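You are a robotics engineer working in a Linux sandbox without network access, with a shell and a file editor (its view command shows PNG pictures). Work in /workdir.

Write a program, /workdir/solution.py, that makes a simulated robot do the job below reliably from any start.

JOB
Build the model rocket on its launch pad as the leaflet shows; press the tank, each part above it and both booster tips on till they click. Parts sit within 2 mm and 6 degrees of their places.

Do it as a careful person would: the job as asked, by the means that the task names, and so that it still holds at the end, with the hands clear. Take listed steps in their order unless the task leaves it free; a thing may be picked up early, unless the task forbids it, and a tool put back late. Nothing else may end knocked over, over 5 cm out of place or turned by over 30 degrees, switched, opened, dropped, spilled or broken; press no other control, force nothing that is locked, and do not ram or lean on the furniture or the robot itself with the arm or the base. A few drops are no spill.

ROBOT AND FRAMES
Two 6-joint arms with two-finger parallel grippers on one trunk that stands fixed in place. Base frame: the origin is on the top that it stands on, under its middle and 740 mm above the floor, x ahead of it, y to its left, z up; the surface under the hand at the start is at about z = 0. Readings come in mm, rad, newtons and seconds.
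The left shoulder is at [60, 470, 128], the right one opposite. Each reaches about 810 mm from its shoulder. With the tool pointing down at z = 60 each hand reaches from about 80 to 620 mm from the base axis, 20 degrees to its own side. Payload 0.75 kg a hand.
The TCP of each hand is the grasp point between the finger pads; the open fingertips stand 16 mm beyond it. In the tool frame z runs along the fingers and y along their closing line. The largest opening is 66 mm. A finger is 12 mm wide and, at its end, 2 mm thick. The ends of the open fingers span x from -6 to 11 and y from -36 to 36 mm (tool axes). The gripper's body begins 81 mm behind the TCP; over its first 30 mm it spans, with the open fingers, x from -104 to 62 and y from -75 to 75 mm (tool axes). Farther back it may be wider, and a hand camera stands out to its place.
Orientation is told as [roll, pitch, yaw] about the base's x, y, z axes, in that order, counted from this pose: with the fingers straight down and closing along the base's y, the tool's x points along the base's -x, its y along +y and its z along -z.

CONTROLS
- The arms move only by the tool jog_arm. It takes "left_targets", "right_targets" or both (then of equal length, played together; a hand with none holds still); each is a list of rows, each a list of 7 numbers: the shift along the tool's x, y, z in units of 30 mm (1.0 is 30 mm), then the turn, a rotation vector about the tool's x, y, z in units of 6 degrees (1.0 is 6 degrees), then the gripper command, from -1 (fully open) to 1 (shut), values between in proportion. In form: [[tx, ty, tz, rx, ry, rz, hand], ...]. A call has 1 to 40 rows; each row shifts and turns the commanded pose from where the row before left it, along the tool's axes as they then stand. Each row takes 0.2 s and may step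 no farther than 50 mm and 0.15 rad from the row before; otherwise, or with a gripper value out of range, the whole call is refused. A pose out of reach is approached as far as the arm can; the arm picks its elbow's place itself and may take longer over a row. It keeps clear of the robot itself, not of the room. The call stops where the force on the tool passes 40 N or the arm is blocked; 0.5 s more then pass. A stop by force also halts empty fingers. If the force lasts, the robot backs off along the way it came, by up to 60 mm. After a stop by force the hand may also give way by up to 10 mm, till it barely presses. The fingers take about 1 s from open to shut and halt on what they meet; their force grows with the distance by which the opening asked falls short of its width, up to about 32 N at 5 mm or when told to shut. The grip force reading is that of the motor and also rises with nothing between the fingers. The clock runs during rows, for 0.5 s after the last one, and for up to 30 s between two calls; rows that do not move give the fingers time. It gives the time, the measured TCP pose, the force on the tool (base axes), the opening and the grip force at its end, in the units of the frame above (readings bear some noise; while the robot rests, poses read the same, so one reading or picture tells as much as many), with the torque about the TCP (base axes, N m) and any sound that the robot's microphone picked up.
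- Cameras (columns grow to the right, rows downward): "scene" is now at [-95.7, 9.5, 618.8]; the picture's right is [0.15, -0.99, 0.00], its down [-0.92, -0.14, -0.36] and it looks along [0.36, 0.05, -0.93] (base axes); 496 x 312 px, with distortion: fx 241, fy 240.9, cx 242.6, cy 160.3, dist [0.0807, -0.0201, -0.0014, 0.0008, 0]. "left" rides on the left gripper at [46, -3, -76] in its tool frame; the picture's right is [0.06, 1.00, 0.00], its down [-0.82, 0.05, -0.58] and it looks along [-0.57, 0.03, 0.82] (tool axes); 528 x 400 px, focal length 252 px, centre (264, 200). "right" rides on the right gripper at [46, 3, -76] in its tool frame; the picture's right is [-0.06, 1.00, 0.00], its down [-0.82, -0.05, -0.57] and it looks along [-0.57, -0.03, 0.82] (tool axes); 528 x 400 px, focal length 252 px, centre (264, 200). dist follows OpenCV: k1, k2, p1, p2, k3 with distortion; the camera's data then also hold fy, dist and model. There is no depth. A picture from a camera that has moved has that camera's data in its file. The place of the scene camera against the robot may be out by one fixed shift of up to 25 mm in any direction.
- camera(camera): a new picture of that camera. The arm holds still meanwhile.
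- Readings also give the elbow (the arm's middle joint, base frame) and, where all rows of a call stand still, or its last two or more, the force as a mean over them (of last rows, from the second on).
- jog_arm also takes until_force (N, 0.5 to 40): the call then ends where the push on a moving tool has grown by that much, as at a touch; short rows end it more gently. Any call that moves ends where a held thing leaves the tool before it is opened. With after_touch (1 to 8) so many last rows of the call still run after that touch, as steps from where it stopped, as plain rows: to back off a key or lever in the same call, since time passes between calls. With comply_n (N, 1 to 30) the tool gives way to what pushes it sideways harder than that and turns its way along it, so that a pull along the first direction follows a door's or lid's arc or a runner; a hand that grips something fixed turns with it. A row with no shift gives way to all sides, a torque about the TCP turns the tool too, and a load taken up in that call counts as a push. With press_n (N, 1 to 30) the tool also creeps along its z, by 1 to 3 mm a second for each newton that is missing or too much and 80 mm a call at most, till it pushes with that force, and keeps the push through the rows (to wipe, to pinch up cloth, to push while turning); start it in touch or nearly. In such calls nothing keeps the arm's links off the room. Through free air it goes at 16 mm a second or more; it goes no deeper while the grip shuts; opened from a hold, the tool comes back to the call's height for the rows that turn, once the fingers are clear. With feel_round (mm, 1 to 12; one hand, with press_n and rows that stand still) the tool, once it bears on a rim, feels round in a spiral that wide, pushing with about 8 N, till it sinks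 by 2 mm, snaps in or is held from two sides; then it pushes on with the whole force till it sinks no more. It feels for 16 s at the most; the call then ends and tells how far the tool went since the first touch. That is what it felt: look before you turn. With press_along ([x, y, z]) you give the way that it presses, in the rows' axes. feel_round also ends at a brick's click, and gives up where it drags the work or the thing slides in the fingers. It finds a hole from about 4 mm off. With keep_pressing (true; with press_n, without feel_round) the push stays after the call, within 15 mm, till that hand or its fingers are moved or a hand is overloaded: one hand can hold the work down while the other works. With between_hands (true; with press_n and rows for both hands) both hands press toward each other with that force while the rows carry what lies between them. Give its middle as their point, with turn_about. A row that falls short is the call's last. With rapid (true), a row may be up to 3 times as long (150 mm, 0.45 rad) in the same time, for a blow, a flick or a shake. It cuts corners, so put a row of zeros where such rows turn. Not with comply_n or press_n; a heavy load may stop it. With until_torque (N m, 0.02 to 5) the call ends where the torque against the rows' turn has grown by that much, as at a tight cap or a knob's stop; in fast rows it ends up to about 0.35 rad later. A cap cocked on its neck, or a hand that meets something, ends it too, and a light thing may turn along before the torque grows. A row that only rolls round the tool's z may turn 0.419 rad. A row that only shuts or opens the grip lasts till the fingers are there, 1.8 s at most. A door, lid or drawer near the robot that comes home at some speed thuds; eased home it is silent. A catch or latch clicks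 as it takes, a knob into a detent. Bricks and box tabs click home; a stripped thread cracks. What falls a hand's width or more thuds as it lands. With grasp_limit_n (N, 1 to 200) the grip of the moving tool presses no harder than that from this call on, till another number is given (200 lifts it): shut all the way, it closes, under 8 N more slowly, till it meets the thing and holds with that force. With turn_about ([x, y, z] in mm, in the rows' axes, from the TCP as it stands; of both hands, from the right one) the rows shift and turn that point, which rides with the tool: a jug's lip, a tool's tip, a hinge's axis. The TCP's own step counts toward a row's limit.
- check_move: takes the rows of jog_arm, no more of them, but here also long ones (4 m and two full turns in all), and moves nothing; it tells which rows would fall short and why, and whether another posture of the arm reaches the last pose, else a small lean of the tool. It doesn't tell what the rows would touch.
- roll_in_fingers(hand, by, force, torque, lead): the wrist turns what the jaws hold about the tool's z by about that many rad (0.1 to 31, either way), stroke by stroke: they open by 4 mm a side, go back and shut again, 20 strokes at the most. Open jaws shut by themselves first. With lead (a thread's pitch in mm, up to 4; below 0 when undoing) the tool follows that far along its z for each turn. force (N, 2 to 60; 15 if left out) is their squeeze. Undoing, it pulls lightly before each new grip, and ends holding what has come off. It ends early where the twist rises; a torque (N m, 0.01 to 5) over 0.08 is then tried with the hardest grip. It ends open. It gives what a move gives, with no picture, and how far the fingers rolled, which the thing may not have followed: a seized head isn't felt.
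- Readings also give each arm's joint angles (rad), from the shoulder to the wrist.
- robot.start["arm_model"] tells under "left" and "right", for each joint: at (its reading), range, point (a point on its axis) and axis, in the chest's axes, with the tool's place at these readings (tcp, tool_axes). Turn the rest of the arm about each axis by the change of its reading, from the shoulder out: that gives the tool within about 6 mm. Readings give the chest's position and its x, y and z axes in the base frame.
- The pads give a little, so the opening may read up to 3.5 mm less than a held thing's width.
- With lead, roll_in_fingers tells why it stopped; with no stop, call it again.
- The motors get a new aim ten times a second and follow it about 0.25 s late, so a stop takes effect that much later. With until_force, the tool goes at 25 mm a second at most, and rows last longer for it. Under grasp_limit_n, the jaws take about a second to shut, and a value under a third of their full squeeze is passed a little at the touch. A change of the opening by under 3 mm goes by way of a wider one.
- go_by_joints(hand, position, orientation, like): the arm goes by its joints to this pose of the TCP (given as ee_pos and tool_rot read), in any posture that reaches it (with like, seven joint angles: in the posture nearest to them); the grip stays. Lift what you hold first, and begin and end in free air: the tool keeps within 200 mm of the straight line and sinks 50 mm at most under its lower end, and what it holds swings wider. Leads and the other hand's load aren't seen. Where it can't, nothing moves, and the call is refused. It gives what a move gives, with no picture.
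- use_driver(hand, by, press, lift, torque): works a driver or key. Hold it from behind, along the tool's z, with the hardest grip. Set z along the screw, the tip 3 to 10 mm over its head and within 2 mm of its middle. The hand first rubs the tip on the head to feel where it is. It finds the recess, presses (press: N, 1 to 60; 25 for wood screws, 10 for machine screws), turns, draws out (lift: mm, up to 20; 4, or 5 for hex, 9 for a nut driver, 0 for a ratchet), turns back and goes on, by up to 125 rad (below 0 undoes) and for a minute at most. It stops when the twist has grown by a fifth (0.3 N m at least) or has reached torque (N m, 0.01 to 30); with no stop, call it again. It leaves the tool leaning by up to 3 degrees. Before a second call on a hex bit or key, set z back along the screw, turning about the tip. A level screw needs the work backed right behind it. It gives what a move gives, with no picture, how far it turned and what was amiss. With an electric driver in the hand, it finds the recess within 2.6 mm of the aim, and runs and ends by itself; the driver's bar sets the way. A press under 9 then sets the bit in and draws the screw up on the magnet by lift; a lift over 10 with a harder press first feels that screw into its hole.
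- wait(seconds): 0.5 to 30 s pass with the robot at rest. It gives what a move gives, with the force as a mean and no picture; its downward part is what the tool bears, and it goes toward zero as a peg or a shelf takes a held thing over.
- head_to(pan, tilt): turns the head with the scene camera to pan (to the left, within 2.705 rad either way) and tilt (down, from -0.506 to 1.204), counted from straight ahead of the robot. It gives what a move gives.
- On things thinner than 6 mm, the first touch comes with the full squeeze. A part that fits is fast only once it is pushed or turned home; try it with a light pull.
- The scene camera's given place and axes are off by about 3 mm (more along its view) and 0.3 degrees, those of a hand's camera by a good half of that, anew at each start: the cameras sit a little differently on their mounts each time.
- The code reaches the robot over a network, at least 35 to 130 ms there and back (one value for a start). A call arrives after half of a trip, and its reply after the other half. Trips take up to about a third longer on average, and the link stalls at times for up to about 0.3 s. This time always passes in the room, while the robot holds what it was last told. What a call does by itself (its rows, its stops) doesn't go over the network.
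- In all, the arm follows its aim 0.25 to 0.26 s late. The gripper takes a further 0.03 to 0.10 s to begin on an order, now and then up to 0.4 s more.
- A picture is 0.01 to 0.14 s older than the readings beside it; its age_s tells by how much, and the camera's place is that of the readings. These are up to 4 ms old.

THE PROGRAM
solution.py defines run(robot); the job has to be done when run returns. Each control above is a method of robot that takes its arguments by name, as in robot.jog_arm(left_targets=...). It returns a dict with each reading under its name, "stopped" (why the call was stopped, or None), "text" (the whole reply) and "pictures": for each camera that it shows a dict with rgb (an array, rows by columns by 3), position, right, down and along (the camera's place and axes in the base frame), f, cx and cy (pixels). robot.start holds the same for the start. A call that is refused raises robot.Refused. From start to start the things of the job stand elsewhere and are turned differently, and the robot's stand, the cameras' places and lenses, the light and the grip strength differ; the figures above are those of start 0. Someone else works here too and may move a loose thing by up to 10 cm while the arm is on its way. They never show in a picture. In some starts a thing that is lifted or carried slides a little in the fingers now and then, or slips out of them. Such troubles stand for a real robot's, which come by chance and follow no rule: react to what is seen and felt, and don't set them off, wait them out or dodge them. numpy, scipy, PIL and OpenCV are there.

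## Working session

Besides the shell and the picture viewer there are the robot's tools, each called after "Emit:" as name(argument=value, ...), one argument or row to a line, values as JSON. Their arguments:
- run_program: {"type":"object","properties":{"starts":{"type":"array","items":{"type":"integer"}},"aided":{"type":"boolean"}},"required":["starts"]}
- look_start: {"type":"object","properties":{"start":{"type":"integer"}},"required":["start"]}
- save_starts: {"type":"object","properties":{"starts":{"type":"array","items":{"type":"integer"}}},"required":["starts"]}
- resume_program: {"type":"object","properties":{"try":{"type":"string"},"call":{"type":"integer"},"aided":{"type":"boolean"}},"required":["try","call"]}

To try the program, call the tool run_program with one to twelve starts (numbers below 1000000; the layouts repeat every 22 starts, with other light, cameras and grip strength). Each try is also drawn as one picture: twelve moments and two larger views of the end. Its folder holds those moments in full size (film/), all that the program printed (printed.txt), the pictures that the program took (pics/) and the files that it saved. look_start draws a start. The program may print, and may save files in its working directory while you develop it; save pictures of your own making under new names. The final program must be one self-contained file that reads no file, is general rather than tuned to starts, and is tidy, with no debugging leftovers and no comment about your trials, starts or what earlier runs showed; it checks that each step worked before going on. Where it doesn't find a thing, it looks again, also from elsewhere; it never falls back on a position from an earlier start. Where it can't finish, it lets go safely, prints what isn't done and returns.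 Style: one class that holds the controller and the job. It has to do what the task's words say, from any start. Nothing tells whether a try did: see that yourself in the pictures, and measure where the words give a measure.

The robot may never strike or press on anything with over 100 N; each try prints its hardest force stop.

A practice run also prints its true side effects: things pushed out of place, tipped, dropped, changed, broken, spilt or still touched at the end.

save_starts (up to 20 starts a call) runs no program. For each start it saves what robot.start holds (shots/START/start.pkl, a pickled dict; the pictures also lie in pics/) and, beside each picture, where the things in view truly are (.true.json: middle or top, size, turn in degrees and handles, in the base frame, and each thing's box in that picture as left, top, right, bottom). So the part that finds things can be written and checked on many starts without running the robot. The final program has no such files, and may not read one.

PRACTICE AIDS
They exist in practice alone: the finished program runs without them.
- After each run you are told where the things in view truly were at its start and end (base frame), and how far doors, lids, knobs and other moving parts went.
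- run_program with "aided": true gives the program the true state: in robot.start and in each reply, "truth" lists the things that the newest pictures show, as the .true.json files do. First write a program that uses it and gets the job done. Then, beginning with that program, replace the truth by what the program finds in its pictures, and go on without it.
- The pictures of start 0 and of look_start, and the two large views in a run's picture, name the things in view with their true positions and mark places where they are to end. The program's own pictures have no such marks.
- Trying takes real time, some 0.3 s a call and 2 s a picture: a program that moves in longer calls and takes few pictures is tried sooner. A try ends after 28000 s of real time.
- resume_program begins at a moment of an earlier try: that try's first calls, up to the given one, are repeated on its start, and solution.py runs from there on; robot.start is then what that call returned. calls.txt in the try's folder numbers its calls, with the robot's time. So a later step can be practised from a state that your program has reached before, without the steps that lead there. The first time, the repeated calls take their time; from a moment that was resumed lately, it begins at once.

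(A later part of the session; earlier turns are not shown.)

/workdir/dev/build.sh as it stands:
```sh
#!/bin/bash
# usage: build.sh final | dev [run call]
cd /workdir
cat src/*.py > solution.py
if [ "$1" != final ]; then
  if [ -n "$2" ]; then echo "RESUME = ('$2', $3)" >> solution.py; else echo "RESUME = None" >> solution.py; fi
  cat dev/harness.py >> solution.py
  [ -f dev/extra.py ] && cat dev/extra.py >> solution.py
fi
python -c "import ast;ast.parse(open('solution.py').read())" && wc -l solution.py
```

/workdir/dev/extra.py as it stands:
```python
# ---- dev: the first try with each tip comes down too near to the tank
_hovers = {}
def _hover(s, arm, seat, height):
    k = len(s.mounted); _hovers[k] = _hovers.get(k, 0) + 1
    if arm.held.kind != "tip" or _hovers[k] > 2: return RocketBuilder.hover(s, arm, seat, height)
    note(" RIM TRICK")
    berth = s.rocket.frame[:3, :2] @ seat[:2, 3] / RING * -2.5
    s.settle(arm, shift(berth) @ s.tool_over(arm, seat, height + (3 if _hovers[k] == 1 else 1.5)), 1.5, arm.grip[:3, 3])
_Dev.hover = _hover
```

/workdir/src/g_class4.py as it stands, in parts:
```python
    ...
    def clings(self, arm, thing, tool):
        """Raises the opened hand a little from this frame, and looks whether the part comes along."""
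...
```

```bash
cd /workdir; for r in runs/031*; do echo $r $(grep -c snap $r/trace.txt); grep -E "TRICK|enter tip|click tip|grip tip|ins tip 0" $r/trace.txt | cut -c1-130 | grep -v "ins tip" | awk '{print}' | grep -E "enter|click"; done; awk '/==== step 9/,/==== step 10/' runs/031_start35/trace.txt | cut -c1-150 | tail -28
```

```text
runs/031_start104 6
[398 t477]  enter tip [0. 0. 0.]
[417 t497]  click tip True -2.2
[459 t537]  enter tip [0. 0. 0.]
[480 t558]  click tip True -2.5
runs/031_start106 6
[351 t446]  enter tip [0. 0. 0.]
[363 t459]  click tip False 6.1
[368 t462]  enter tip [0. 0. 0.]
[382 t478]  click tip False 3.8
[387 t481]  enter tip [1.8 0.  0. ]
[402 t497]  click tip False 3.9
[412 t507]  click tip True 0.4
[440 t540]  enter tip [0. 0. 0.]
[454 t554]  click tip True -3.6
runs/031_start110 6
[368 t442]  enter tip [0. 0. 0.]
[383 t457]  click tip True -1.5
[414 t489]  enter tip [0. 0. 0.]
[428 t503]  click tip True 0.6
runs/031_start35 6
[357 t456]  enter tip [0. 0. 0.]
[375 t475]  click tip True -2.7
[406 t515]  enter tip [0. 0. 0.]
[426 t536]  click tip True -3.1
[395 t502]   settle 1.5 1 [-1.   0.6  0.9] bias [-1.  2.  0. -2. -1. -1.]
[396 t502]   locate r tip True [ 240.4 -135.    15. ] tilt 0 az -0 yaw 0 moved 0.2 inn [-0.5  0.1  0.1  0.   0.   0.1] 0.89/40/1.00 best 0.89 0.1s
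[402 t511]   grip tip True w 25.8 hold [ 0.1 -1.2  0.7] axis [ 9.7 -0.2] chg [ 0.  -0.1 -0.1] [-0.   0.1 -0. ] 0.87/25/1.00 0.87/25/1.00
[402 t511]   locate r pad True [239.  47.  74.] tilt 0 az -0 yaw -35 moved 0.4 inn [-1.6 -0.1 -0.8 -0.2  0.1  0.4] 0.81/519/0.98 best 0.81 0.2s
[403 t513]  RIM TRICK
[405 t515]   settle 1.5 2 [ 0.1  0.6 -1.9] bias [ 1. -3.  4.  1. -1. -0.]
[406 t515]   grip tip True w 25.8 hold [-0.1 -1.2  0.7] axis [ 9.8 -0.3] chg [-0.1  0.   0.1] [-0.1 -0.  -0.1] 0.84/25/1.00 0.84/25/1.00
[406 t515]   locate r pad True [238.9  47.   74. ] tilt 0 az -0 yaw -36 moved 0.1 inn [ 0.3 -0.3  0.5 -0.2  0.  -1.2] 0.77/205/1.00 best 0.77 0.1s
[406 t515]  enter tip [0. 0. 0.]
[406 t515]  RIM TRICK
[410 t520]   settle 1.5 4 [0.3 0.6 1.3] bias [ 1.  9.  2. -3.  2.  2.]
[414 t524]   settle 0.8 4 [-0.6  0.3  0.3] bias [-3. 12.  2. -7.  5. -0.]
[415 t525]   ins tip 0 [ 0.1  0.4 11.6] [ 0.1 -0.2  0.1] [-1.7, 0.3, 8.8]
[416 t526]   ins tip 0 [ 0.1  0.7 11.2] [ 0.1 -0.2  0.1] [-1.3, -1.2, 9.5]
[417 t527]   ins tip 0 [ 1.8 -1.3  4.5] [-0.4  0.  -0.2] [0.2, 3.4, 7.4]
[418 t528]   ins tip 0 [ 0.8 -1.1  4. ] [-0.4 -0.  -0. ] [6.8, 12.5, 3.8]
[419 t529]   ins tip 6 [ 2.3 -2.   3. ] [-0.5 -0.1 -0.2] [1.7, 2.2, 6.5]
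[420 t530]   ins tip 10 [ 2.9 -2.6  2.5] [-0.4 -0.2 -0.2] [2.4, 3.2, 11.9]
[421 t531]   ins tip 14 [ 3.3 -4.4  1.9] [-0.9 -0.2 -0.3] [-1.8, -5.8, 12.7]
[422 t532]   ins tip 18 [ 4.2 -4.5  1.4] [-0.9 -0.1 -0.4] [2.0, 2.4, 19.0]
[423 t533]   ins tip 23 [ 3.9 -5.4 -1.2] [-1.2  0.1 -0.4] [-0.6, -1.8, 18.0]
[424 t534] ! jog_arm None ['heard: snap']
[424 t534]   ins tip 28 [ 3.7 -5.8 -3. ] [-1.5  0.3 -0.3] [-0.7, -3.5, 23.5]
[426 t536]   ins tip 0 [ 4.  -6.8 -3.1] [-1.3  0.2 -0.5] [-1.1, 0.2, 3.4]
[426 t536]  click tip True -3.1
[429 t540]   settle 1.5 2 [-0.5 -0.5 -0.7] bias [-1.  5.  1. -2. -5. -2.]
[430 t540]   clings tip False w 41.1 rise 7.3 0.80/35/1.00 0.56/26/1.00 [-0.8  0.   1.2] [-2.2  1.7 10.1]
[433 t544] ==== step 10 adapter cpu 24
```

```bash
cd /workdir; awk '/==== step 8/,/==== step 9/' runs/031_start106/trace.txt | cut -c1-150 | tail -75
```

```text
[342 t435]   locate l tip True [346.3 235.8  14.8] tilt 0 az 0 yaw 0 moved 0.1 inn [-0.5 -0.1 -1.1  0.1  0.1 -0. ] 0.87/41/1.00 best 0.87 0.1s
[348 t443]   grip tip True w 25.4 hold [ 1.4 -0.4  0.7] axis [-10.5   0. ] chg [ 0.4 -0.1  0.4] [-0.1  0.3  0.1] 0.88/26/1.00 0.90/26/1.00
[348 t443]   locate l pad True [145.3   0.5  72. ] tilt 0 az 0 yaw 91 moved 0.6 inn [-0.7 -1.6  1.7 -0.   0.1 -0.2] 0.76/500/0.98 best 0.76 0.2s
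[349 t445]  RIM TRICK
[350 t446]   settle 1.5 1 [ 1.2  0.  -0.6] bias [-1. -0. -1. -0.  2. -1.]
[351 t446]   grip tip True w 25.4 hold [ 1.5 -0.3  0.9] axis [-10.4   0.1] chg [-0.   0.   0.1] [ 0.1 -0.1 -0.1] 0.87/25/1.00 0.88/26/1.00
[351 t446]   locate l pad True [145.4   0.7  72. ] tilt 0 az 0 yaw 91 moved 0.2 inn [ 0.3  0.5  0.5  0.1  0.1 -0.2] 0.75/426/0.90 best 0.75 0.1s
[351 t446]  enter tip [0. 0. 0.]
[351 t446]  RIM TRICK
[353 t449]   settle 1.5 2 [ 1.1 -0.3  1.3] bias [-2.  4.  0. -2.  5. -1.]
[355 t451]   settle 0.8 2 [-0.2  0.2  1.5] bias [-1. 11. -0. -3.  7. -1.]
[356 t452]   ins tip 0 [ 1.3 -1.3 11.4] [-0.3 -0.1  0.1] [0.7, -0.8, 8.6]
[357 t453]   ins tip 0 [ 1.3 -1.1 11.1] [-0.3 -0.1  0.1] [3.0, -3.9, 12.5]
[358 t454]   ins tip 0 [ 0.7  0.2 11.1] [0.1 0.1 0.4] [1.5, 3.3, 8.8]
[359 t455]   ins tip 0 [ 0.9 -0.3 10.8] [-0.1 -0.   0.4] [1.6, -0.5, 12.0]
[360 t456]   ins tip 0 [ 0.7 -0.3 10.7] [-0.2 -0.1 -0.3] [2.5, -2.5, 15.2]
[361 t457]   ins tip 6 [ 0.1  2.9 10.2] [ 0.5  0.1 -0.4] [-0.9, 3.2, 6.7]
[362 t458]   ins tip 10 [-0.3  4.2  9.5] [ 1.   0.1 -0.2] [0.6, 4.8, 10.3]
[363 t459]   ins tip 0 [-2.   8.2  6.1] [ 2.5  0.6 -0.4] [0.2, 4.1, -2.5]
[363 t459]  click tip False 6.1
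[364 t459]   grip tip True w 25.3 hold [1.6 0.1 3.1] axis [11.3 -0.9] chg [-4.   0.7  2.2] [ -1.1 -21.8  -0.8] 0.65/17/0.96 0.73/21/1.00
[364 t459]   ins tip 0 [-2.4  3.9  4.5] [-18.9   5.1   0.8] [0.2, 4.1, -2.5]
[367 t462]   settle 1.5 1 [-0.7  1.   0. ] bias [-0.  2. -2.  2. -0.  1.]
[368 t462]   grip tip True w 25.3 hold [ 2.5 -0.3  2.2] axis [11.2 -1.1] chg [ 0.9 -0.4 -0.9] [-0.2  0.1 -0.2] 0.69/24/0.97 0.72/26/0.96
[368 t462]   locate l pad True [145.2   1.3  72. ] tilt 0 az 0 yaw 91 moved 0.6 inn [-0.5  1.3  0.5 -0.2  0.1  0.5] 0.81/270/0.99 best 0.81 0.1s
[368 t462]  enter tip [0. 0. 0.]
[369 t464]   settle 1.5 1 [-0.1 -0.7 -0.1] bias [-0.  1. -1.  1.  0.  3.]
[370 t465]   settle 0.8 1 [ 0.1  0.8 -0.5] bias [ 0.  2. -4. -0.  1.  2.]
[371 t466]   ins tip 0 [-0.1 -0.6  9.8] [-0.  -0.  -0.2] [-0.8, 8.6, -0.2]
[372 t467]   ins tip 0 [ 0.1 -0.6  9.3] [-0.  -0.  -0.2] [-0.2, 0.7, 1.8]
[373 t468]   ins tip 0 [0.1 0.  5.2] [0.  0.2 0.3] [0.8, -8.5, 4.2]
[374 t469]   ins tip 0 [ 0.4 -0.3  4.4] [-0.  -0.   0.2] [1.9, -10.2, 3.5]
[375 t470]   ins tip 6 [ 0.4 -0.2  4. ] [-0.2 -0.   0.1] [-0.2, -3.5, 5.3]
[376 t471]   ins tip 10 [ 0.3 -0.2  3.9] [-0.2 -0.   0.1] [0.7, -3.8, 10.2]
[377 t472]   ins tip 14 [ 0.3 -0.   3.9] [-0.2 -0.   0.1] [1.2, -5.6, 14.6]
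[378 t473]   ins tip 18 [0.3 0.1 3.8] [-0.  -0.1  0.1] [-0.6, 4.9, 13.5]
[379 t474]   ins tip 23 [ 0.4 -0.   3.7] [-0.2 -0.1  0.1] [-1.1, 6.6, 16.9]
[380 t475]   ins tip 28 [ 0.5 -0.   3.6] [-0.2 -0.1  0.1] [0.0, 2.6, 23.1]
[381 t476]   ins tip 33 [ 0.4 -0.   3.5] [-0.2 -0.3  0.2] [-1.0, 1.2, 29.7]
[382 t478]   ins tip 0 [0.8 0.4 3.8] [-0.2 -0.4  0.2] [1.1, -5.1, 1.9]
[382 t478]  click tip False 3.8
[383 t478]   grip tip True w 25.3 hold [ 2.9 -0.4  1.6] axis [10.3 -0.5] chg [ 0.6 -0.2 -0.6] [0.5 0.9 0.6] 0.74/27/0.98 0.73/25/0.98
[383 t478]   ins tip 0 [0.7 0.8 4.5] [ 0.8  0.  -0.4] [1.1, -5.1, 1.9]
[386 t481]   settle 1.5 1 [-0.1 -0.3 -0.3] bias [ 0. -0. -0.  0.  1.  3.]
[387 t481]   grip tip True w 25.3 hold [ 2.7 -0.3  2.1] axis [10.7 -1. ] chg [-0.3  0.2  0.5] [-0.4 -0.4 -0.5] 0.73/27/0.97 0.78/28/0.97
[387 t481]   locate l pad True [145.3   1.6  72. ] tilt 0 az 0 yaw 91 moved 0.3 inn [ 0.   0.1  0.2 -0.2  0.1 -0.3] 0.82/315/0.99 best 0.82 0.1s
[387 t481]  enter tip [1.8 0.  0. ]
[388 t482]   settle 1.5 1 [ 0.  -0.2  0.5] bias [-0.  0.  0.  1.  1.  1.]
[390 t484]   settle 0.8 2 [ 0.1 -0.7 -1.1] bias [-0. -2.  2.  1. -3.  0.]
[391 t485]   ins tip 0 [ 2.3 -0.7  9.9] [-0.2 -0.2 -0.1] [2.2, -15.0, 0.4]
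[392 t486]   ins tip 0 [2.6 0.5 6.6] [-0. -0.  0.] [1.2, -10.8, 2.0]
[393 t487]   ins tip 0 [2.1 0.6 7.4] [0.1 0.  0.3] [-1.7, 11.0, -2.4]
[394 t488]   ins tip 0 [ 1.6 -0.6  5.7] [-0.2  0.1 -0.1] [0.8, 0.2, 3.1]
[395 t489]   ins tip 6 [ 1.3 -0.5  5.2] [-0.2  0.2 -0.3] [1.0, -4.7, 3.5]
[396 t490]   ins tip 10 [ 1.  -0.   4.6] [-0.1  0.2 -0.3] [0.4, -1.4, 5.7]
[397 t491]   ins tip 14 [1.  0.2 4.1] [ 0.   0.2 -0.3] [1.0, -2.2, 8.7]
[398 t492]   ins tip 18 [1.3 0.3 3.6] [ 0.   0.2 -0.3] [-1.3, 7.0, 10.4]
[399 t493]   ins tip 23 [1.2 0.2 3.6] [ 0.   0.2 -0.3] [0.3, -0.1, 17.1]
[400 t494]   ins tip 28 [1.2 0.1 3.5] [ 0.   0.2 -0.3] [0.0, 2.1, 21.5]
[401 t496]   ins tip 33 [1.3 0.  3.3] [-0.   0.1 -0.3] [-0.8, 5.0, 25.2]
[402 t497]   ins tip 0 [1.4 0.6 3.9] [ 0.   0.2 -0.3] [-0.6, 1.6, -2.2]
[402 t497]  click tip False 3.9
[403 t497]   grip tip True w 25.3 hold [ 2.9 -0.3  1.9] axis [ 8.2 -0.6] chg [ 0.7 -0.1 -0.2] [0.3 2.5 0.3] 0.64/19/0.97 0.74/27/0.97
[403 t497]   ins tip 0 [1.5 1.3 4.2] [ 2.6 -0.1 -0.6] [-0.6, 1.6, -2.2]
[405 t499]   settle 1.2 1 [-0.4 -0.2  1.6] bias [-1. -3.  4.  1. -4.  0.]
[407 t502]   ins tip 6 [-0.1  0.8  5.5] [-0.2  0.1  0.2] [1.0, -7.4, 7.0]
[408 t503]   ins tip 10 [-0.2  1.3  5.4] [-0.   0.   0.2] [0.5, 1.4, 4.9]
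[409 t504]   ins tip 14 [-0.4  1.1  3.3] [0.1 0.1 0.1] [-0.6, -1.3, 7.5]
[410 t505] ! jog_arm None ['heard: snap']
[410 t505]   ins tip 18 [-0.2  1.9  1.1] [0.5 0.1 0.1] [0.3, -1.2, 10.9]
[412 t507]   ins tip 0 [0.2 3.  0.4] [0.8 0.1 0.1] [0.1, -2.1, 0.0]
[412 t507]  click tip True 0.4
[414 t509]   settle 1.5 1 [ 0.5  1.2 -0.3] bias [-1. -1.  1.  0. -3.  2.]
[415 t509]   clings tip False w 40.6 rise 11.2 0.80/37/0.99 0.48/22/0.91 [-1.5 -0.5  0.6] [ 0.7  2.8 10.4]
[418 t513] ==== step 9 tip cpu 23
```

```bash
cd /workdir; mv dev/extra.py dev/extra_rim.py; cp -r src old/src_031; dev/build.sh dev; tail -3 solution.py | cut -c1-80
```

```text
1954 solution.py
    finally:
        note("errors", *[(a.errors * np.r_[np.full(12, 1 / DEG), 1, 1, 1, np.ful
        _pk.dump(_LOG, open("log.pkl", "wb"))
```

Emit:
run_program(
  starts=[111,112,113,114,115,116,117,118,119,120,121,122],
)

```text
start 111: the program ran to its end; ended at 717 s after 576 calls; force stops 0; side effects: none; picture: runs/032_start111/film.png
truly, at the start (base frame, mm): launch pad middle [156.0, 17.0, 18.0], turned -93.0 degrees; tail section middle [15.0, -143.0, 36.0], turned 9.0 degrees; fin middle [140.0, 329.0, 32.0], turned 2.0 degrees; fin middle [141.0, 283.0, 32.0], turned 2.0 degrees; fin middle [143.0, 237.0, 32.0], turned 2.0 degrees; fin middle [144.0, 191.0, 32.0], turned 2.0 degrees; booster middle [305.0, -47.0, 48.0], turned 129.0 degrees; booster middle [319.0, 42.0, 48.0], turned -60.0 degrees; fuel tank middle [155.0, -143.0, 34.0], turned 51.0 degrees; booster tip middle [248.0, 129.0, 15.0], turned -23.0 degrees; booster tip middle [8.0, 199.0, 15.0], turned 144.0 degrees; stage adapter middle [22.0, -290.0, 16.0], turned 90.0 degrees; upper stage middle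 [270.0, -221.0, 25.0], turned 9.0 degrees; nose cone middle [144.0, -311.0, 24.0], turned -69.0 degrees; leaflet middle [487.0, 3.0, 133.0], turned -84.0 degrees; booster stand middle [244.0, 295.0, 18.0], turned -90.0 degrees
truly, at the end (base frame, mm): launch pad middle [155.0, 17.0, 18.0], turned -92.0 degrees; tail section middle [155.0, 16.0, 52.0], turned 88.0 degrees; fin middle [127.0, 47.0, 49.0], turned 133.0 degrees; fin middle [124.0, -12.0, 49.0], turned -137.0 degrees; fin middle [184.0, -14.0, 49.0], turned -47.0 degrees; booster middle [153.0, -24.0, 78.0], turned 151.0 degrees; booster middle [157.0, 57.0, 78.0], turned -95.0 degrees; fuel tank middle [155.0, 16.0, 110.0], turned 88.0 degrees; booster tip middle [157.0, 56.0, 134.0], turned -43.0 degrees; booster tip middle [153.0, -24.0, 133.0], turned 155.0 degrees; stage adapter middle [155.0, 17.0, 150.0], turned 89.0 degrees; upper stage middle [155.0, 17.0, 181.0], turned 48.0 degrees; nose cone middle [155.0, 17.0, 221.0], turned 166.0 degrees; booster stand middle [244.0, 295.0, 18.0], turned -90.0 degrees; fin rack middle [140.0, 264.0, 8.0], turned -88.0 degrees
The rocket is built.

start 112: the program ran to its end; ended at 660 s after 563 calls; force stops 0; side effects: none; picture: runs/032_start112/film.png
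truly, at the start (base frame, mm): launch pad middle [174.0, -51.0, 18.0], turned -96.0 degrees; tail section middle [313.0, -161.0, 36.0], turned -151.0 degrees; fin middle [103.0, 220.0, 32.0], turned 1.0 degrees; fin middle [104.0, 174.0, 32.0], turned 1.0 degrees; fin middle [105.0, 128.0, 32.0], turned 1.0 degrees; fin middle [106.0, 82.0, 32.0], turned 1.0 degrees; booster middle [3.0, 189.0, 48.0], turned 84.0 degrees; booster middle [288.0, 99.0, 48.0], turned 73.0 degrees; fuel tank middle [161.0, -220.0, 34.0], turned -65.0 degrees; booster tip middle [176.0, 199.0, 15.0], turned 76.0 degrees; booster tip middle [158.0, 362.0, 15.0], turned -159.0 degrees; stage adapter middle [307.0, -244.0, 16.0], turned -173.0 degrees; upper stage middle [313.0, -57.0, 25.0], turned 0.0 degrees; nose cone middle [271.0, -381.0, 24.0], turned 174.0 degrees; booster stand middle [244.0, 245.0, 18.0], turned -90.0 degrees; leaflet middle [469.0, 26.0, 133.0], turned -92.0 degrees
truly, at the end (base frame, mm): launch pad middle [173.0, -51.0, 18.0], turned -96.0 degrees; tail section middle [173.0, -51.0, 52.0], turned -96.0 degrees; fin middle [141.0, -78.0, 49.0], turned -141.0 degrees; fin middle [147.0, -19.0, 49.0], turned 129.0 degrees; booster middle [177.0, -11.0, 78.0], turned 110.0 degrees; booster middle [169.0, -91.0, 78.0], turned 108.0 degrees; fuel tank middle [173.0, -51.0, 110.0], turned -95.0 degrees; booster tip middle [177.0, -11.0, 133.0], turned -153.0 degrees; booster tip middle [169.0, -91.0, 133.0], turned -46.0 degrees; stage adapter middle [173.0, -51.0, 150.0], turned -148.0 degrees; upper stage middle [173.0, -51.0, 181.0], turned 11.0 degrees; nose cone middle [173.0, -51.0, 220.0], turned -148.0 degrees; booster stand middle [244.0, 245.0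, 18.0], turned -90.0 degrees; fin rack middle [103.0, 156.0, 8.0], turned -89.0 degrees
The rocket is built.

start 113: the program ran to its end; ended at 676 s after 547 calls; force stops 0; side effects: none; picture: runs/032_start113/film.png
truly, at the start (base frame, mm): launch pad middle [136.0, 3.0, 18.0], turned -90.0 degrees; tail section middle [31.0, -194.0, 36.0], turned -108.0 degrees; fin middle [161.0, 312.0, 32.0], turned -2.0 degrees; fin middle [159.0, 266.0, 32.0], turned -2.0 degrees; fin middle [158.0, 220.0, 32.0], turned -2.0 degrees; fin middle [156.0, 174.0, 32.0], turned -2.0 degrees; booster middle [59.0, 159.0, 48.0], turned 90.0 degrees; booster middle [255.0, -21.0, 48.0], turned -71.0 degrees; fuel tank middle [197.0, -342.0, 34.0], turned 118.0 degrees; booster tip middle [315.0, 211.0, 15.0], turned 104.0 degrees; booster tip middle [316.0, 44.0, 15.0], turned -7.0 degrees; stage adapter middle [244.0, -189.0, 16.0], turned 143.0 degrees; upper stage middle [297.0, -337.0, 25.0], turned -32.0 degrees; nose cone middle [7.0, -264.0, 24.0], turned 92.0 degrees; leaflet middle [506.0, -12.0, 133.0], turned -91.0 degrees; booster stand middle [244.0, 245.0, 18.0], turned -90.0 degrees
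truly, at the end (base frame, mm): launch pad middle [136.0, 3.0, 18.0], turned -90.0 degrees; tail section middle [136.0, 3.0, 52.0], turned -90.0 degrees; fin middle [106.0, -27.0, 49.0], turned -135.0 degrees; fin middle [106.0, 33.0, 49.0], turned 135.0 degrees; booster middle [135.0, 43.0, 78.0], turned 89.0 degrees; booster middle [135.0, -38.0, 78.0], turned -41.0 degrees; fuel tank middle [136.0, 3.0, 110.0], turned 90.0 degrees; booster tip middle [135.0, -38.0, 133.0], turned 59.0 degrees; booster tip middle [135.0, 43.0, 133.0], turned -44.0 degrees; stage adapter middle [136.0, 3.0, 150.0], turned 131.0 degrees; upper stage middle [136.0, 3.0, 181.0], turned 29.0 degrees; nose cone middle [136.0, 3.0, 220.0], turned 60.0 degrees; booster stand middle [244.0, 245.0, 18.0], turned -90.0 degrees; fin rack middle [157.0, 250.0, 8.0], turned -92.0 degrees
The rocket is built.

start 114: the program ran to its end; ended at 662 s after 568 calls; force stops 0; side effects: none; picture: runs/032_start114/film.png
truly, at the start (base frame, mm): launch pad middle [149.0, 23.0, 18.0], turned -94.0 degrees; tail section middle [-41.0, -156.0, 36.0], turned -94.0 degrees; fin middle [41.0, 311.0, 32.0], turned 6.0 degrees; fin middle [46.0, 265.0, 32.0], turned 6.0 degrees; fin middle [51.0, 220.0, 32.0], turned 6.0 degrees; fin middle [56.0, 174.0, 32.0], turned 6.0 degrees; booster middle [244.0, 161.0, 48.0], turned 45.0 degrees; booster middle [300.0, 17.0, 48.0], turned 102.0 degrees; fuel tank middle [-11.0, -332.0, 34.0], turned 147.0 degrees; booster tip middle [302.0, -38.0, 15.0], turned 139.0 degrees; booster tip middle [304.0, 257.0, 15.0], turned -170.0 degrees; stage adapter middle [142.0, -120.0, 16.0], turned -106.0 degrees; upper stage middle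 [392.0, -252.0, 25.0], turned -53.0 degrees; nose cone middle [106.0, -202.0, 24.0], turned -129.0 degrees; leaflet middle [446.0, 65.0, 133.0], turned -91.0 degrees; booster stand middle [194.0, 295.0, 18.0], turned -90.0 degrees
truly, at the end (base frame, mm): launch pad middle [149.0, 23.0, 18.0], turned -95.0 degrees; tail section middle [149.0, 23.0, 52.0], turned -94.0 degrees; fin middle [122.0, 54.0, 49.0], turned 131.0 degrees; fin middle [118.0, -5.0, 49.0], turned -139.0 degrees; fin middle [181.0, 50.0, 49.0], turned 41.0 degrees; booster middle [153.0, 63.0, 78.0], turned -1.0 degrees; booster middle [145.0, -17.0, 78.0], turned 71.0 degrees; fuel tank middle [149.0, 23.0, 110.0], turned -95.0 degrees; booster tip middle [145.0, -17.0, 134.0], turned 154.0 degrees; booster tip middle [153.0, 63.0, 133.0], turned 155.0 degrees; stage adapter middle [149.0, 23.0, 150.0], turned -122.0 degrees; upper stage middle [149.0, 23.0, 181.0], turned 4.0 degrees; nose cone middle [149.0, 23.0, 220.0], turned 16.0 degrees; booster stand middle [194.0, 295.0, 18.0], turned -90.0 degrees; fin rack middle [47.0, 253.0, 8.0], turned -83.0 degrees
The rocket is built.

start 115: the program ran to its end; ended at 703 s after 580 calls; force stops 0; side effects: none; picture: runs/032_start115/film.png
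truly, at the start (base frame, mm): launch pad middle [226.0, -30.0, 18.0], turned 27.0 degrees; tail section middle [30.0, -172.0, 36.0], turned -34.0 degrees; fin middle [138.0, 258.0, 32.0], turned -6.0 degrees; fin middle [133.0, 212.0, 32.0], turned -6.0 degrees; fin middle [128.0, 166.0, 32.0], turned -6.0 degrees; fin middle [123.0, 121.0, 32.0], turned -6.0 degrees; booster middle [316.0, 122.0, 48.0], turned -123.0 degrees; booster middle [44.0, 79.0, 48.0], turned 114.0 degrees; fuel tank middle [183.0, -354.0, 34.0], turned 81.0 degrees; booster tip middle [299.0, 346.0, 15.0], turned -35.0 degrees; booster tip middle [160.0, 371.0, 15.0], turned 153.0 degrees; stage adapter middle [341.0, -341.0, 16.0], turned 45.0 degrees; upper stage middle [298.0, -205.0, 25.0], turned 121.0 degrees; nose cone middle [51.0, -263.0, 24.0], turned 176.0 degrees; leaflet middle [483.0, 42.0, 133.0], turned -94.0 degrees; booster stand middle [244.0, 245.0, 18.0], turned -90.0 degrees
truly, at the end (base frame, mm): launch pad middle [225.0, -31.0, 18.0], turned 26.0 degrees; tail section middle [225.0, -31.0, 52.0], turned -154.0 degrees; fin middle [211.0, -71.0, 49.0], turned -109.0 degrees; fin middle [186.0, -17.0, 49.0], turned 161.0 degrees; fin middle [239.0, 9.0, 49.0], turned 71.0 degrees; fin middle [265.0, -45.0, 49.0], turned -19.0 degrees; booster middle [189.0, -48.0, 78.0], turned -131.0 degrees; fuel tank middle [225.0, -31.0, 110.0], turned 25.0 degrees; booster tip middle [189.0, -48.0, 133.0], turned -171.0 degrees; booster tip middle [261.0, -14.0, 133.0], turned -125.0 degrees; stage adapter middle [225.0, -31.0, 150.0], turned 29.0 degrees; upper stage middle [225.0, -31.0, 181.0], turned 150.0 degrees; nose cone middle [225.0, -31.0, 220.0], turned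 150.0 degrees; booster stand middle [244.0, 245.0, 18.0], turned -90.0 degrees; fin rack middle [130.0, 198.0, 8.0], turned -96.0 degrees
The rocket is built.

start 116: the program ran to its end; ended at 726 s after 613 calls; force stops 0; side effects: none; picture: runs/032_start116/film.png
truly, at the start (base frame, mm): launch pad middle [148.0, -90.0, 18.0], turned -98.0 degrees; tail section middle [-81.0, -295.0, 36.0], turned -87.0 degrees; fin middle [65.0, 230.0, 32.0], turned -2.0 degrees; fin middle [63.0, 184.0, 32.0], turned -2.0 degrees; fin middle [62.0, 138.0, 32.0], turned -2.0 degrees; fin middle [60.0, 92.0, 32.0], turned -2.0 degrees; booster middle [280.0, 72.0, 48.0], turned -117.0 degrees; booster middle [377.0, 188.0, 48.0], turned 85.0 degrees; fuel tank middle [-46.0, -162.0, 34.0], turned -63.0 degrees; booster tip middle [299.0, -178.0, 15.0], turned 164.0 degrees; booster tip middle [147.0, 64.0, 15.0], turned -91.0 degrees; stage adapter middle [139.0, -241.0, 16.0], turned -165.0 degrees; upper stage middle [324.0, -423.0, 25.0], turned 177.0 degrees; nose cone middle [245.0, -395.0, 24.0], turned -10.0 degrees; leaflet middle [439.0, -125.0, 133.0], turned -92.0 degrees; booster stand middle [194.0, 195.0, 18.0], turned -90.0 degrees
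truly, at the end (base frame, mm): launch pad middle [148.0, -90.0, 18.0], turned -98.0 degrees; tail section middle [148.0, -90.0, 52.0], turned -98.0 degrees; fin middle [181.0, -64.0, 49.0], turned 37.0 degrees; fin middle [123.0, -56.0, 49.0], turned 127.0 degrees; fin middle [114.0, -115.0, 49.0], turned -143.0 degrees; booster middle [142.0, -130.0, 78.0], turned -110.0 degrees; booster middle [154.0, -50.0, 78.0], turned 46.0 degrees; fuel tank middle [148.0, -90.0, 110.0], turned -98.0 degrees; booster tip middle [142.0, -129.0, 133.0], turned -171.0 degrees; booster tip middle [154.0, -50.0, 133.0], turned -84.0 degrees; stage adapter middle [148.0, -90.0, 150.0], turned -144.0 degrees; upper stage middle [148.0, -90.0, 181.0], turned -114.0 degrees; nose cone middle [148.0, -90.0, 220.0], turned 60.0 degrees; booster stand middle [194.0, 195.0, 18.0], turned -90.0 degrees; leaflet middle [439.0, -125.0, 133.0], turned -92.0 degrees
Setback: the fin needs another grip to reach its seat.
The rocket is built.

start 117: the program ran to its end; ended at 641 s after 555 calls; force stops 0; side effects: none; picture: runs/032_start117/film.png
truly, at the start (base frame, mm): launch pad middle [149.0, -10.0, 18.0], turned -86.0 degrees; tail section middle [23.0, -315.0, 36.0], turned -163.0 degrees; fin middle [58.0, 284.0, 32.0], turned -2.0 degrees; fin middle [56.0, 238.0, 32.0], turned -2.0 degrees; fin middle [55.0, 192.0, 32.0], turned -2.0 degrees; fin middle [53.0, 146.0, 32.0], turned -2.0 degrees; booster middle [231.0, 341.0, 48.0], turned -152.0 degrees; booster middle [219.0, 245.0, 53.0], turned 126.0 degrees; fuel tank middle [194.0, -278.0, 34.0], turned 107.0 degrees; booster tip middle [67.0, -139.0, 15.0], turned -162.0 degrees; booster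 tip middle [279.0, -135.0, 15.0], turned -100.0 degrees; stage adapter middle [154.0, 118.0, 16.0], turned -70.0 degrees; upper stage middle [309.0, 25.0, 25.0], turned 0.0 degrees; nose cone middle [262.0, -382.0, 24.0], turned 46.0 degrees; booster stand middle [236.0, 242.0, 18.0], turned -84.0 degrees; fin rack middle [55.0, 215.0, 8.0], turned -92.0 degrees
truly, at the end (base frame, mm): launch pad middle [148.0, -10.0, 18.0], turned -86.0 degrees; tail section middle [148.0, -10.0, 52.0], turned 94.0 degrees; fin middle [176.0, 21.0, 49.0], turned 49.0 degrees; fin middle [117.0, 18.0, 49.0], turned 139.0 degrees; fin middle [121.0, -42.0, 49.0], turned -131.0 degrees; booster middle [146.0, 30.0, 78.0], turned 144.0 degrees; booster middle [151.0, -51.0, 78.0], turned 103.0 degrees; fuel tank middle [148.0, -10.0, 110.0], turned 94.0 degrees; booster tip middle [146.0, 30.0, 133.0], turned -177.0 degrees; booster tip middle [151.0, -51.0, 133.0], turned -84.0 degrees; stage adapter middle [148.0, -10.0, 150.0], turned -64.0 degrees; upper stage middle [148.0, -10.0, 181.0], turned -23.0 degrees; nose cone middle [148.0, -10.0, 220.0], turned 64.0 degrees; booster stand middle [236.0, 242.0, 18.0], turned -84.0 degrees; fin rack middle [55.0, 224.0, 8.0], turned -92.0 degrees
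Setback: the upper stage is not where it was.
The rocket is built.

start 118: the program ran to its end; ended at 656 s after 542 calls; force stops 0; side effects: none; picture: runs/032_start118/film.png
truly, at the start (base frame, mm): launch pad middle [160.0, -24.0, 18.0], turned -8.0 degrees; tail section middle [112.0, -287.0, 36.0], turned 104.0 degrees; fin middle [98.0, 247.0, 32.0], turned -37.0 degrees; fin middle [70.0, 211.0, 32.0], turned -37.0 degrees; fin middle [42.0, 174.0, 32.0], turned -37.0 degrees; fin middle [14.0, 137.0, 32.0], turned -37.0 degrees; booster middle [314.0, 324.0, 48.0], turned -131.0 degrees; booster middle [288.0, -145.0, 48.0], turned -120.0 degrees; fuel tank middle [214.0, -262.0, 34.0], turned 54.0 degrees; booster tip middle [2.0, -147.0, 15.0], turned 49.0 degrees; booster tip middle [237.0, 390.0, 15.0], turned -65.0 degrees; stage adapter middle [303.0, 101.0, 16.0], turned -176.0 degrees; upper stage middle [223.0, -436.0, 25.0], turned 140.0 degrees; nose cone middle [203.0, -163.0, 24.0], turned -101.0 degrees; leaflet middle [498.0, -19.0, 133.0], turned -93.0 degrees; booster stand middle [244.0, 245.0, 18.0], turned -90.0 degrees
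truly, at the end (base frame, mm): launch pad middle [160.0, -24.0, 18.0], turned -8.0 degrees; tail section middle [160.0, -24.0, 52.0], turned 171.0 degrees; fin middle [185.0, -58.0, 49.0], turned -54.0 degrees; fin middle [126.0, -49.0, 49.0], turned -144.0 degrees; fin middle [135.0, 10.0, 49.0], turned 126.0 degrees; fin middle [194.0, 1.0, 49.0], turned 36.0 degrees; booster middle [120.0, -18.0, 78.0], turned 50.0 degrees; booster middle [200.0, -30.0, 78.0], turned 172.0 degrees; fuel tank middle [160.0, -24.0, 110.0], turned -9.0 degrees; booster tip middle [200.0, -30.0, 133.0], turned -50.0 degrees; booster tip middle [120.0, -18.0, 133.0], turned 148.0 degrees; stage adapter middle [160.0, -24.0, 150.0], turned 166.0 degrees; upper stage middle [160.0, -24.0, 181.0], turned 131.0 degrees; nose cone middle [160.0, -24.0, 220.0], turned -126.0 degrees; booster stand middle [244.0, 245.0, 18.0], turned -90.0 degrees; fin rack middle [58.0, 198.0, 8.0], turned -127.0 degrees
The rocket is built.

start 119: the program ran to its end; ended at 680 s after 572 calls; force stops 0; side effects: none; picture: runs/032_start119/film.png
truly, at the start (base frame, mm): launch pad middle [172.0, -17.0, 18.0], turned -92.0 degrees; tail section middle [121.0, -146.0, 36.0], turned -137.0 degrees; fin middle [125.0, 264.0, 32.0], turned 0.0 degrees; fin middle [125.0, 218.0, 32.0], turned 0.0 degrees; fin middle [125.0, 172.0, 32.0], turned 0.0 degrees; fin middle [125.0, 126.0, 32.0], turned 0.0 degrees; booster middle [219.0, 101.0, 48.0], turned 126.0 degrees; booster middle [93.0, 360.0, 48.0], turned 122.0 degrees; fuel tank middle [64.0, -261.0, 34.0], turned 32.0 degrees; booster tip middle [298.0, -38.0, 15.0], turned 48.0 degrees; booster tip middle [42.0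, 109.0, 15.0], turned -128.0 degrees; stage adapter middle [243.0, -178.0, 16.0], turned -16.0 degrees; upper stage middle [309.0, 81.0, 25.0], turned 11.0 degrees; nose cone middle [232.0, -390.0, 24.0], turned 95.0 degrees; booster stand middle [244.0, 245.0, 18.0], turned -90.0 degrees; leaflet middle [455.0, 62.0, 133.0], turned -91.0 degrees
truly, at the end (base frame, mm): launch pad middle [172.0, -17.0, 18.0], turned -92.0 degrees; tail section middle [172.0, -18.0, 52.0], turned -92.0 degrees; fin middle [203.0, 10.0, 49.0], turned 42.0 degrees; fin middle [143.0, 13.0, 49.0], turned 133.0 degrees; fin middle [141.0, -46.0, 49.0], turned -137.0 degrees; booster middle [170.0, -58.0, 78.0], turned 125.0 degrees; booster middle [174.0, 23.0, 78.0], turned -94.0 degrees; fuel tank middle [172.0, -18.0, 110.0], turned 87.0 degrees; booster tip middle [170.0, -58.0, 133.0], turned 68.0 degrees; booster tip middle [174.0, 22.0, 133.0], turned -128.0 degrees; stage adapter middle [172.0, -18.0, 150.0], turned -35.0 degrees; upper stage middle [172.0, -18.0, 181.0], turned -11.0 degrees; nose cone middle [172.0, -18.0, 220.0], turned 79.0 degrees; booster stand middle [244.0, 245.0, 18.0], turned -90.0 degrees; fin rack middle [124.0, 204.0, 8.0], turned -90.0 degrees
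Setback: the tank is not where it was.
The rocket is built.

start 120: the program ran to its end; ended at 726 s after 598 calls; force stops 0; side effects: none; picture: runs/032_start120/film.png
truly, at the start (base frame, mm): launch pad middle [150.0, -13.0, 18.0], turned -86.0 degrees; tail section middle [43.0, -265.0, 36.0], turned -85.0 degrees; fin middle [115.0, 253.0, 32.0], turned -22.0 degrees; fin middle [98.0, 210.0, 32.0], turned -22.0 degrees; fin middle [80.0, 168.0, 32.0], turned -22.0 degrees; fin middle [63.0, 125.0, 32.0], turned -22.0 degrees; booster middle [335.0, 221.0, 48.0], turned -172.0 degrees; booster middle [220.0, 134.0, 48.0], turned 81.0 degrees; fuel tank middle [368.0, -415.0, 34.0], turned -58.0 degrees; booster tip middle [268.0, -56.0, 15.0], turned -114.0 degrees; booster tip middle [112.0, 332.0, 15.0], turned 13.0 degrees; stage adapter middle [286.0, 78.0, 16.0], turned -113.0 degrees; upper stage middle [80.0, -336.0, 25.0], turned 171.0 degrees; nose cone middle [232.0, -262.0, 24.0], turned 174.0 degrees; leaflet middle [480.0, 67.0, 133.0], turned -87.0 degrees; booster stand middle [244.0, 245.0, 18.0], turned -90.0 degrees
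truly, at the end (base frame, mm): launch pad middle [150.0, -14.0, 18.0], turned -86.0 degrees; tail section middle [150.0, -14.0, 52.0], turned -86.0 degrees; fin middle [123.0, -46.0, 49.0], turned -131.0 degrees; fin middle [178.0, 18.0, 49.0], turned 49.0 degrees; fin middle [118.0, 13.0, 49.0], turned 139.0 degrees; booster middle [147.0, 27.0, 78.0], turned -129.0 degrees; booster middle [153.0, -54.0, 78.0], turned 89.0 degrees; fuel tank middle [150.0, -14.0, 110.0], turned -86.0 degrees; booster tip middle [153.0, -54.0, 133.0], turned 131.0 degrees; booster tip middle [146.0, 26.0, 133.0], turned -134.0 degrees; stage adapter middle [150.0, -14.0, 150.0], turned -94.0 degrees; upper stage middle [150.0, -14.0, 181.0], turned 77.0 degrees; nose cone middle [150.0, -14.0, 220.0], turned -136.0 degrees; booster stand middle [244.0, 245.0, 18.0], turned -90.0 degrees; fin rack middle [92.0, 202.0, 8.0], turned -112.0 degrees
The rocket is built.

start 121: the program ran to its end; ended at 699 s after 574 calls; force stops 0; side effects: none; picture: runs/032_start121/film.png
truly, at the start (base frame, mm): launch pad middle [163.0, 22.0, 18.0], turned -106.0 degrees; tail section middle [308.0, -100.0, 36.0], turned 86.0 degrees; fin middle [140.0, 330.0, 32.0], turned 5.0 degrees; fin middle [144.0, 284.0, 32.0], turned 5.0 degrees; fin middle [148.0, 238.0, 32.0], turned 5.0 degrees; fin middle [152.0, 192.0, 32.0], turned 5.0 degrees; booster middle [280.0, 440.0, 48.0], turned -41.0 degrees; booster middle [316.0, 351.0, 48.0], turned 13.0 degrees; fuel tank middle [81.0, -136.0, 34.0], turned 15.0 degrees; booster tip middle [323.0, 149.0, 15.0], turned -36.0 degrees; booster tip middle [52.0, 259.0, 15.0], turned -85.0 degrees; stage adapter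 middle [313.0, 27.0, 16.0], turned -123.0 degrees; upper stage middle [230.0, -166.0, 25.0], turned -65.0 degrees; nose cone middle [294.0, -188.0, 24.0], turned 2.0 degrees; booster stand middle [244.0, 295.0, 18.0], turned -90.0 degrees; fin rack middle [145.0, 261.0, 8.0], turned -85.0 degrees
truly, at the end (base frame, mm): launch pad middle [163.0, 22.0, 18.0], turned -106.0 degrees; tail section middle [163.0, 22.0, 52.0], turned 73.0 degrees; fin middle [143.0, 59.0, 49.0], turned 118.0 degrees; fin middle [200.0, 42.0, 49.0], turned 28.0 degrees; fin middle [125.0, 3.0, 49.0], turned -152.0 degrees; booster middle [150.0, -16.0, 78.0], turned -145.0 degrees; booster middle [175.0, 60.0, 78.0], turned -92.0 degrees; fuel tank middle [163.0, 22.0, 110.0], turned 72.0 degrees; booster tip middle [175.0, 60.0, 133.0], turned -96.0 degrees; booster tip middle [150.0, -16.0, 133.0], turned -101.0 degrees; stage adapter middle [163.0, 22.0, 150.0], turned 173.0 degrees; upper stage middle [163.0, 22.0, 181.0], turned -35.0 degrees; nose cone middle [162.0, 22.0, 220.0], turned 31.0 degrees; booster stand middle [244.0, 295.0, 18.0], turned -90.0 degrees; fin rack middle [144.0, 269.0, 8.0], turned -85.0 degrees
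Setback: the right arm stopped short.
The rocket is built.

start 122: the program ran to its end; ended at 721 s after 582 calls; force stops 0; side effects: none; picture: runs/032_start122/film.png
truly, at the start (base frame, mm): launch pad middle [137.0, -2.0, 18.0], turned -176.0 degrees; tail section middle [114.0, -226.0, 36.0], turned 93.0 degrees; fin middle [138.0, 264.0, 32.0], turned 0.0 degrees; fin middle [138.0, 218.0, 32.0], turned 0.0 degrees; fin middle [138.0, 172.0, 32.0], turned 0.0 degrees; fin middle [138.0, 126.0, 32.0], turned 0.0 degrees; booster middle [275.0, 108.0, 48.0], turned -161.0 degrees; booster middle [445.0, 284.0, 48.0], turned -107.0 degrees; fuel tank middle [54.0, -319.0, 34.0], turned -175.0 degrees; booster tip middle [204.0, 341.0, 15.0], turned -38.0 degrees; booster tip middle [2.0, 84.0, 15.0], turned -136.0 degrees; stage adapter middle [288.0, -51.0, 16.0], turned -130.0 degrees; upper stage middle [262.0, -156.0, 25.0], turned -28.0 degrees; nose cone middle [295.0, -321.0, 24.0], turned 105.0 degrees; booster stand middle [244.0, 245.0, 18.0], turned -90.0 degrees; fin rack middle [137.0, 195.0, 8.0], turned -90.0 degrees
truly, at the end (base frame, mm): launch pad middle [137.0, -1.0, 18.0], turned -176.0 degrees; fin middle [164.0, 30.0, 49.0], turned 49.0 degrees; fin middle [105.0, 26.0, 49.0], turned 139.0 degrees; fin middle [109.0, -33.0, 49.0], turned -131.0 degrees; fin middle [168.0, -29.0, 49.0], turned -41.0 degrees; booster middle [96.0, -4.0, 78.0], turned 178.0 degrees; fuel tank middle [137.0, -2.0, 110.0], turned -176.0 degrees; booster tip middle [177.0, 1.0, 133.0], turned 10.0 degrees; booster tip middle [96.0, -4.0, 133.0], turned 124.0 degrees; stage adapter middle [137.0, -2.0, 150.0], turned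 -65.0 degrees; upper stage middle [137.0, -2.0, 181.0], turned -22.0 degrees; nose cone middle [136.0, -1.0, 220.0], turned 124.0 degrees; booster stand middle [244.0, 245.0, 18.0], turned -90.0 degrees; fin rack middle [136.0, 203.0, 8.0], turned -90.0 degrees
Setback: the right arm stopped short.
The rocket is built.
```

```bash
cd /workdir; for r in runs/032*; do echo $r snaps $(grep -c snap $r/trace.txt) pops $(grep -c "heard: pop" $r/trace.txt) thud $(grep -c thud $r/trace.txt) enters $(grep -c " enter" $r/trace.txt) cling $(grep -c "clings.*True" $r/trace.txt); done; for r in 121 122; do grep -B8 -A6 "stopped short" runs/032_start$r/trace.txt | cut -c1-330; echo; done; grep -B8 -A8 "another grip" runs/032_start116/trace.txt | cut -c1-200
```

```text
runs/032_start111 snaps 6 pops 0 thud 0 enters 13 cling 0
runs/032_start112 snaps 6 pops 0 thud 0 enters 13 cling 0
runs/032_start113 snaps 6 pops 0 thud 0 enters 13 cling 0
runs/032_start114 snaps 6 pops 0 thud 0 enters 13 cling 0
runs/032_start115 snaps 6 pops 0 thud 0 enters 14 cling 0
runs/032_start116 snaps 6 pops 0 thud 0 enters 13 cling 0
runs/032_start117 snaps 6 pops 0 thud 0 enters 13 cling 0
runs/032_start118 snaps 6 pops 0 thud 0 enters 13 cling 0
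runs/032_start119 snaps 6 pops 0 thud 0 enters 13 cling 0
runs/032_start120 snaps 6 pops 0 thud 0 enters 15 cling 0
runs/032_start121 snaps 6 pops 0 thud 0 enters 13 cling 0
runs/032_start122 snaps 6 pops 0 thud 0 enters 13 cling 0
[221 t278] ==== step 5 tank cpu 12
[224 t288] plan tank right cost 2.1 at [  82. -146.    0.] lean 0  0.1s
[227 t293]   locate r tank True [  82.6 -136.9   33.5] tilt 0 az -0 yaw 16 moved 8.7 inn [ 0.1 10.1  1.3  0.5  0.1  3.7] 0.80/371/0.71 best 0.80 0.1s
[231 t296]   locate r tank True [  82.5 -136.8   33.6] tilt 0 az -0 yaw 16 moved 0.1 inn [-0.1  0.3  0.3  0.2 -0.   0. ] 0.79/325/0.77 best 0.79 0.1s
[232 t297]   settle 2.5 1 [0.5 0.3 0.9] bias [ 2.  2. -1. -2.  2.  2.]
[233 t299]   settle 1.5 1 [0.3 0.4 0.9] bias [1. 3. 0. 0. 1. 0.]
[234 t299]   locate r tank True [  82.3 -136.6   33.6] tilt 0 az -0 yaw 16 moved 0.3 inn [-0.4 -0.1  0.4  0.1  0.  -0. ] 0.78/270/0.90 best 0.78 0.1s
[239 t305] ! jog_arm stopped in row 8 (right hand): the held thing left the tool; the commanded pose is now the measured one ['stopped in row 8 (right hand): the held thing left the tool; the commanded pose is now the measured one']
[240 t306] Setback: the right arm stopped short.
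[244 t314]  seek tank lost [  83. -138.   34.] -> [  82. -120.   34.] yaw 0
[244 t314] plan tank right cost 2.2 at [  82. -120.    0.] lean 0  0.0s
[247 t319]   locate r tank True [  82.5 -118.2   33.5] tilt 0 az -0 yaw 6 moved 1.9 inn [0.1 2.2 0.2 0.2 0.1 5.7] 0.81/374/0.70 best 0.81 0.1s
[251 t322]   locate r tank True [  82.4 -118.    33.5] tilt 0 az -0 yaw 6 moved 0.2 inn [-0.   0.4  0.1  0.1  0.   0. ] 79 79 79 52 52 33 31 31 33 31 28 28 28 43 48 44 44 44 45 44 44 best 0.79 2.0s
[252 t325]   settle 2.5 1 [-0.4  0.7  1.1] bias [-1.  2. -0. -0.  2.  2.]
[253 t327]   settle 1.5 1 [0.2 1.4 0.4] bias [-1.  1.  2.  2.  2. -3.]

[220 t286]   locate l fin True [168.2 -31.6  49.7] tilt 0 az 0 yaw -42 moved 0.7 inn [-0.2 -0.   0.8 -0.   0.3 -0.7] 0.90/68/1.00 best 0.90 0.0s
[220 t286]  inspect fin [-0.1 -0.   0.7 -0.   0.2 -0.5]
[220 t286] ==== step 5 tank cpu 13
[223 t292] plan tank right cost 2.9 at [  56. -327.    0.] lean 0  0.1s
[226 t296]   locate r tank True [  56.3 -315.7   33.5] tilt 0 az -0 yaw 5 moved 10.9 inn [ 0.4 11.3 -0.5  0.5 -0.   5.1] 0.81/381/0.68 best 0.81 0.1s
[230 t300]   locate r tank True [  56.8 -315.2   33.5] tilt 0 az -0 yaw 5 moved 0.7 inn [ 0.7 -0.6  0.2 -0.2 -0.1 -0.1] 0.78/293/0.69 best 0.78 0.1s
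[231 t302]   settle 2.5 1 [-0.3  0.1  0.8] bias [-4.  3. -0.  2. -0. -5.]
[232 t303] ! jog_arm None ["right hand out of reach, approached as far as the arm can: row 5 (row 5: the arm would meet the robot's body; short by 4.0 mm and 0.0 rad)"]
[233 t304] Setback: the right arm stopped short.
[236 t310] plan tank right cost 3.1 at [  57. -315.   -0.] lean 0  0.1s
[239 t315]   locate r tank True [  56.7 -315.1   33.5] tilt 0 az -0 yaw 5 moved 0.1 inn [-0.1 -0.1 -0.3  0.2 -0.1  0.1] 0.81/367/0.67 best 0.81 0.1s
[243 t318]   locate r tank True [  56.8 -315.2   33.5] tilt 0 az -0 yaw 5 moved 0.0 inn [ 0.1  0.2  0.2  0.1 -0.   0. ] 0.78/327/0.72 best 0.78 0.1s
[244 t320]   settle 2.5 1 [0.1 0.6 0.9] bias [ 1.  0.  2. -0. -1. -1.]
[245 t321]   settle 1.5 1 [-0.3 -0.6  0.6] bias [-5.  4.  1.  4. -2. -2.]
[246 t321]   locate r tank True [  56.8 -315.1   33.5] tilt 0 az -0 yaw 5 moved 0.1 inn [ 0.2 -0.1  0.  -0.1 -0.1 -0.1] 0.78/277/0.87 best 0.78 0.1s

[227 t289]   locate l fin True [ 65.9 226.9  32.1] tilt 0 az 0 yaw -3 moved 1.2 inn [-1.1 -1.1  0.1 -0.  -0.7  0.3] 0.88/133/1.00 best 0.88 0.1s
[228 t290]   settle 2.5 1 [ 0.2 -1.1  1.2] bias [-0.  2.  1. -0.  1. -0.]
[229 t292]   settle 1.5 1 [-0.   0.7  0. ] bias [ 2.  4. -1. -3.  2.  6.]
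[230 t292]   locate l fin True [ 65.7 226.8  32.2] tilt 0 az 0 yaw -3 moved 0.2 inn [-0.3 -0.1  0.5 -0.1 -0.2  0.1] 0.86/125/1.00 best 0.86 0.1s
[233 t296]  set_down fin
[234 t296]   grip fin True w 3.9 hold [ 0.2 -0.3 -1.8] axis [-0.2  0.1] chg [ 0.2  0.4 -0.5] [-0.1  0.   0.6] 0.88/67/1.00 0.88/67/0.97
[234 t296]  landing tilt 0 lean 0
[237 t302]   settle 2 1 [ 1.7 -0.8 -0. ] bias [-0. -2.  3. -0. -0.  0.]
[243 t309] Setback: the fin needs another grip to reach its seat.
[246 t314] plan fin right cost 0.7 at [217.  -1.   0.] lean 0  0.0s
[251 t321]   locate r fin True [242.2  -0.3  27. ] tilt 0 az 0 yaw 0 moved 0.5 inn [ 0.7  0.2 -0.3 -0.2 -0.2  0.1] 0.88/148/1.00 best 0.88 0.1s
[255 t325]   locate r fin True [242.2  -0.2  27. ] tilt 0 az -0 yaw 0 moved 0.0 inn [ 0.   0.2 -0.   0.2 -0.2  0.3] 0.89/119/1.00 best 0.89 0.1s
[256 t326]   settle 2.5 1 [ 1.2 -0.8 -0.1] bias [ 0.  1. -2.  1.  2. -2.]
[257 t327]   settle 1.5 1 [ 0.6 -0.6  0.5] bias [ 1.  1. -1.  1. -1. -2.]
[258 t327]   locate r fin True [242.3  -0.2  27.1] tilt 0 az -0 yaw 0 moved 0.1 inn [ 0.3  0.1  0.8  0.3 -0.2  0.1] 0.84/123/1.00 best 0.84 0.1s
[264 t335]   grip fin True w 4.0 hold [-0.5 -0.2 -3.2] axis [0. 0.] chg [ 0.3 -0.4 -0.4] [0.1 0.  0.3] 0.85/64/1.00 0.85/64/1.00
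[264 t335]   locate r pad True [148.  -93.3  44.3] tilt 0 az -0 yaw 83 moved 0.6 inn [-1.   1.1  0.1 -0.1  0.1  0.2] 0.79/211/1.00 best 0.79 0.1s
```

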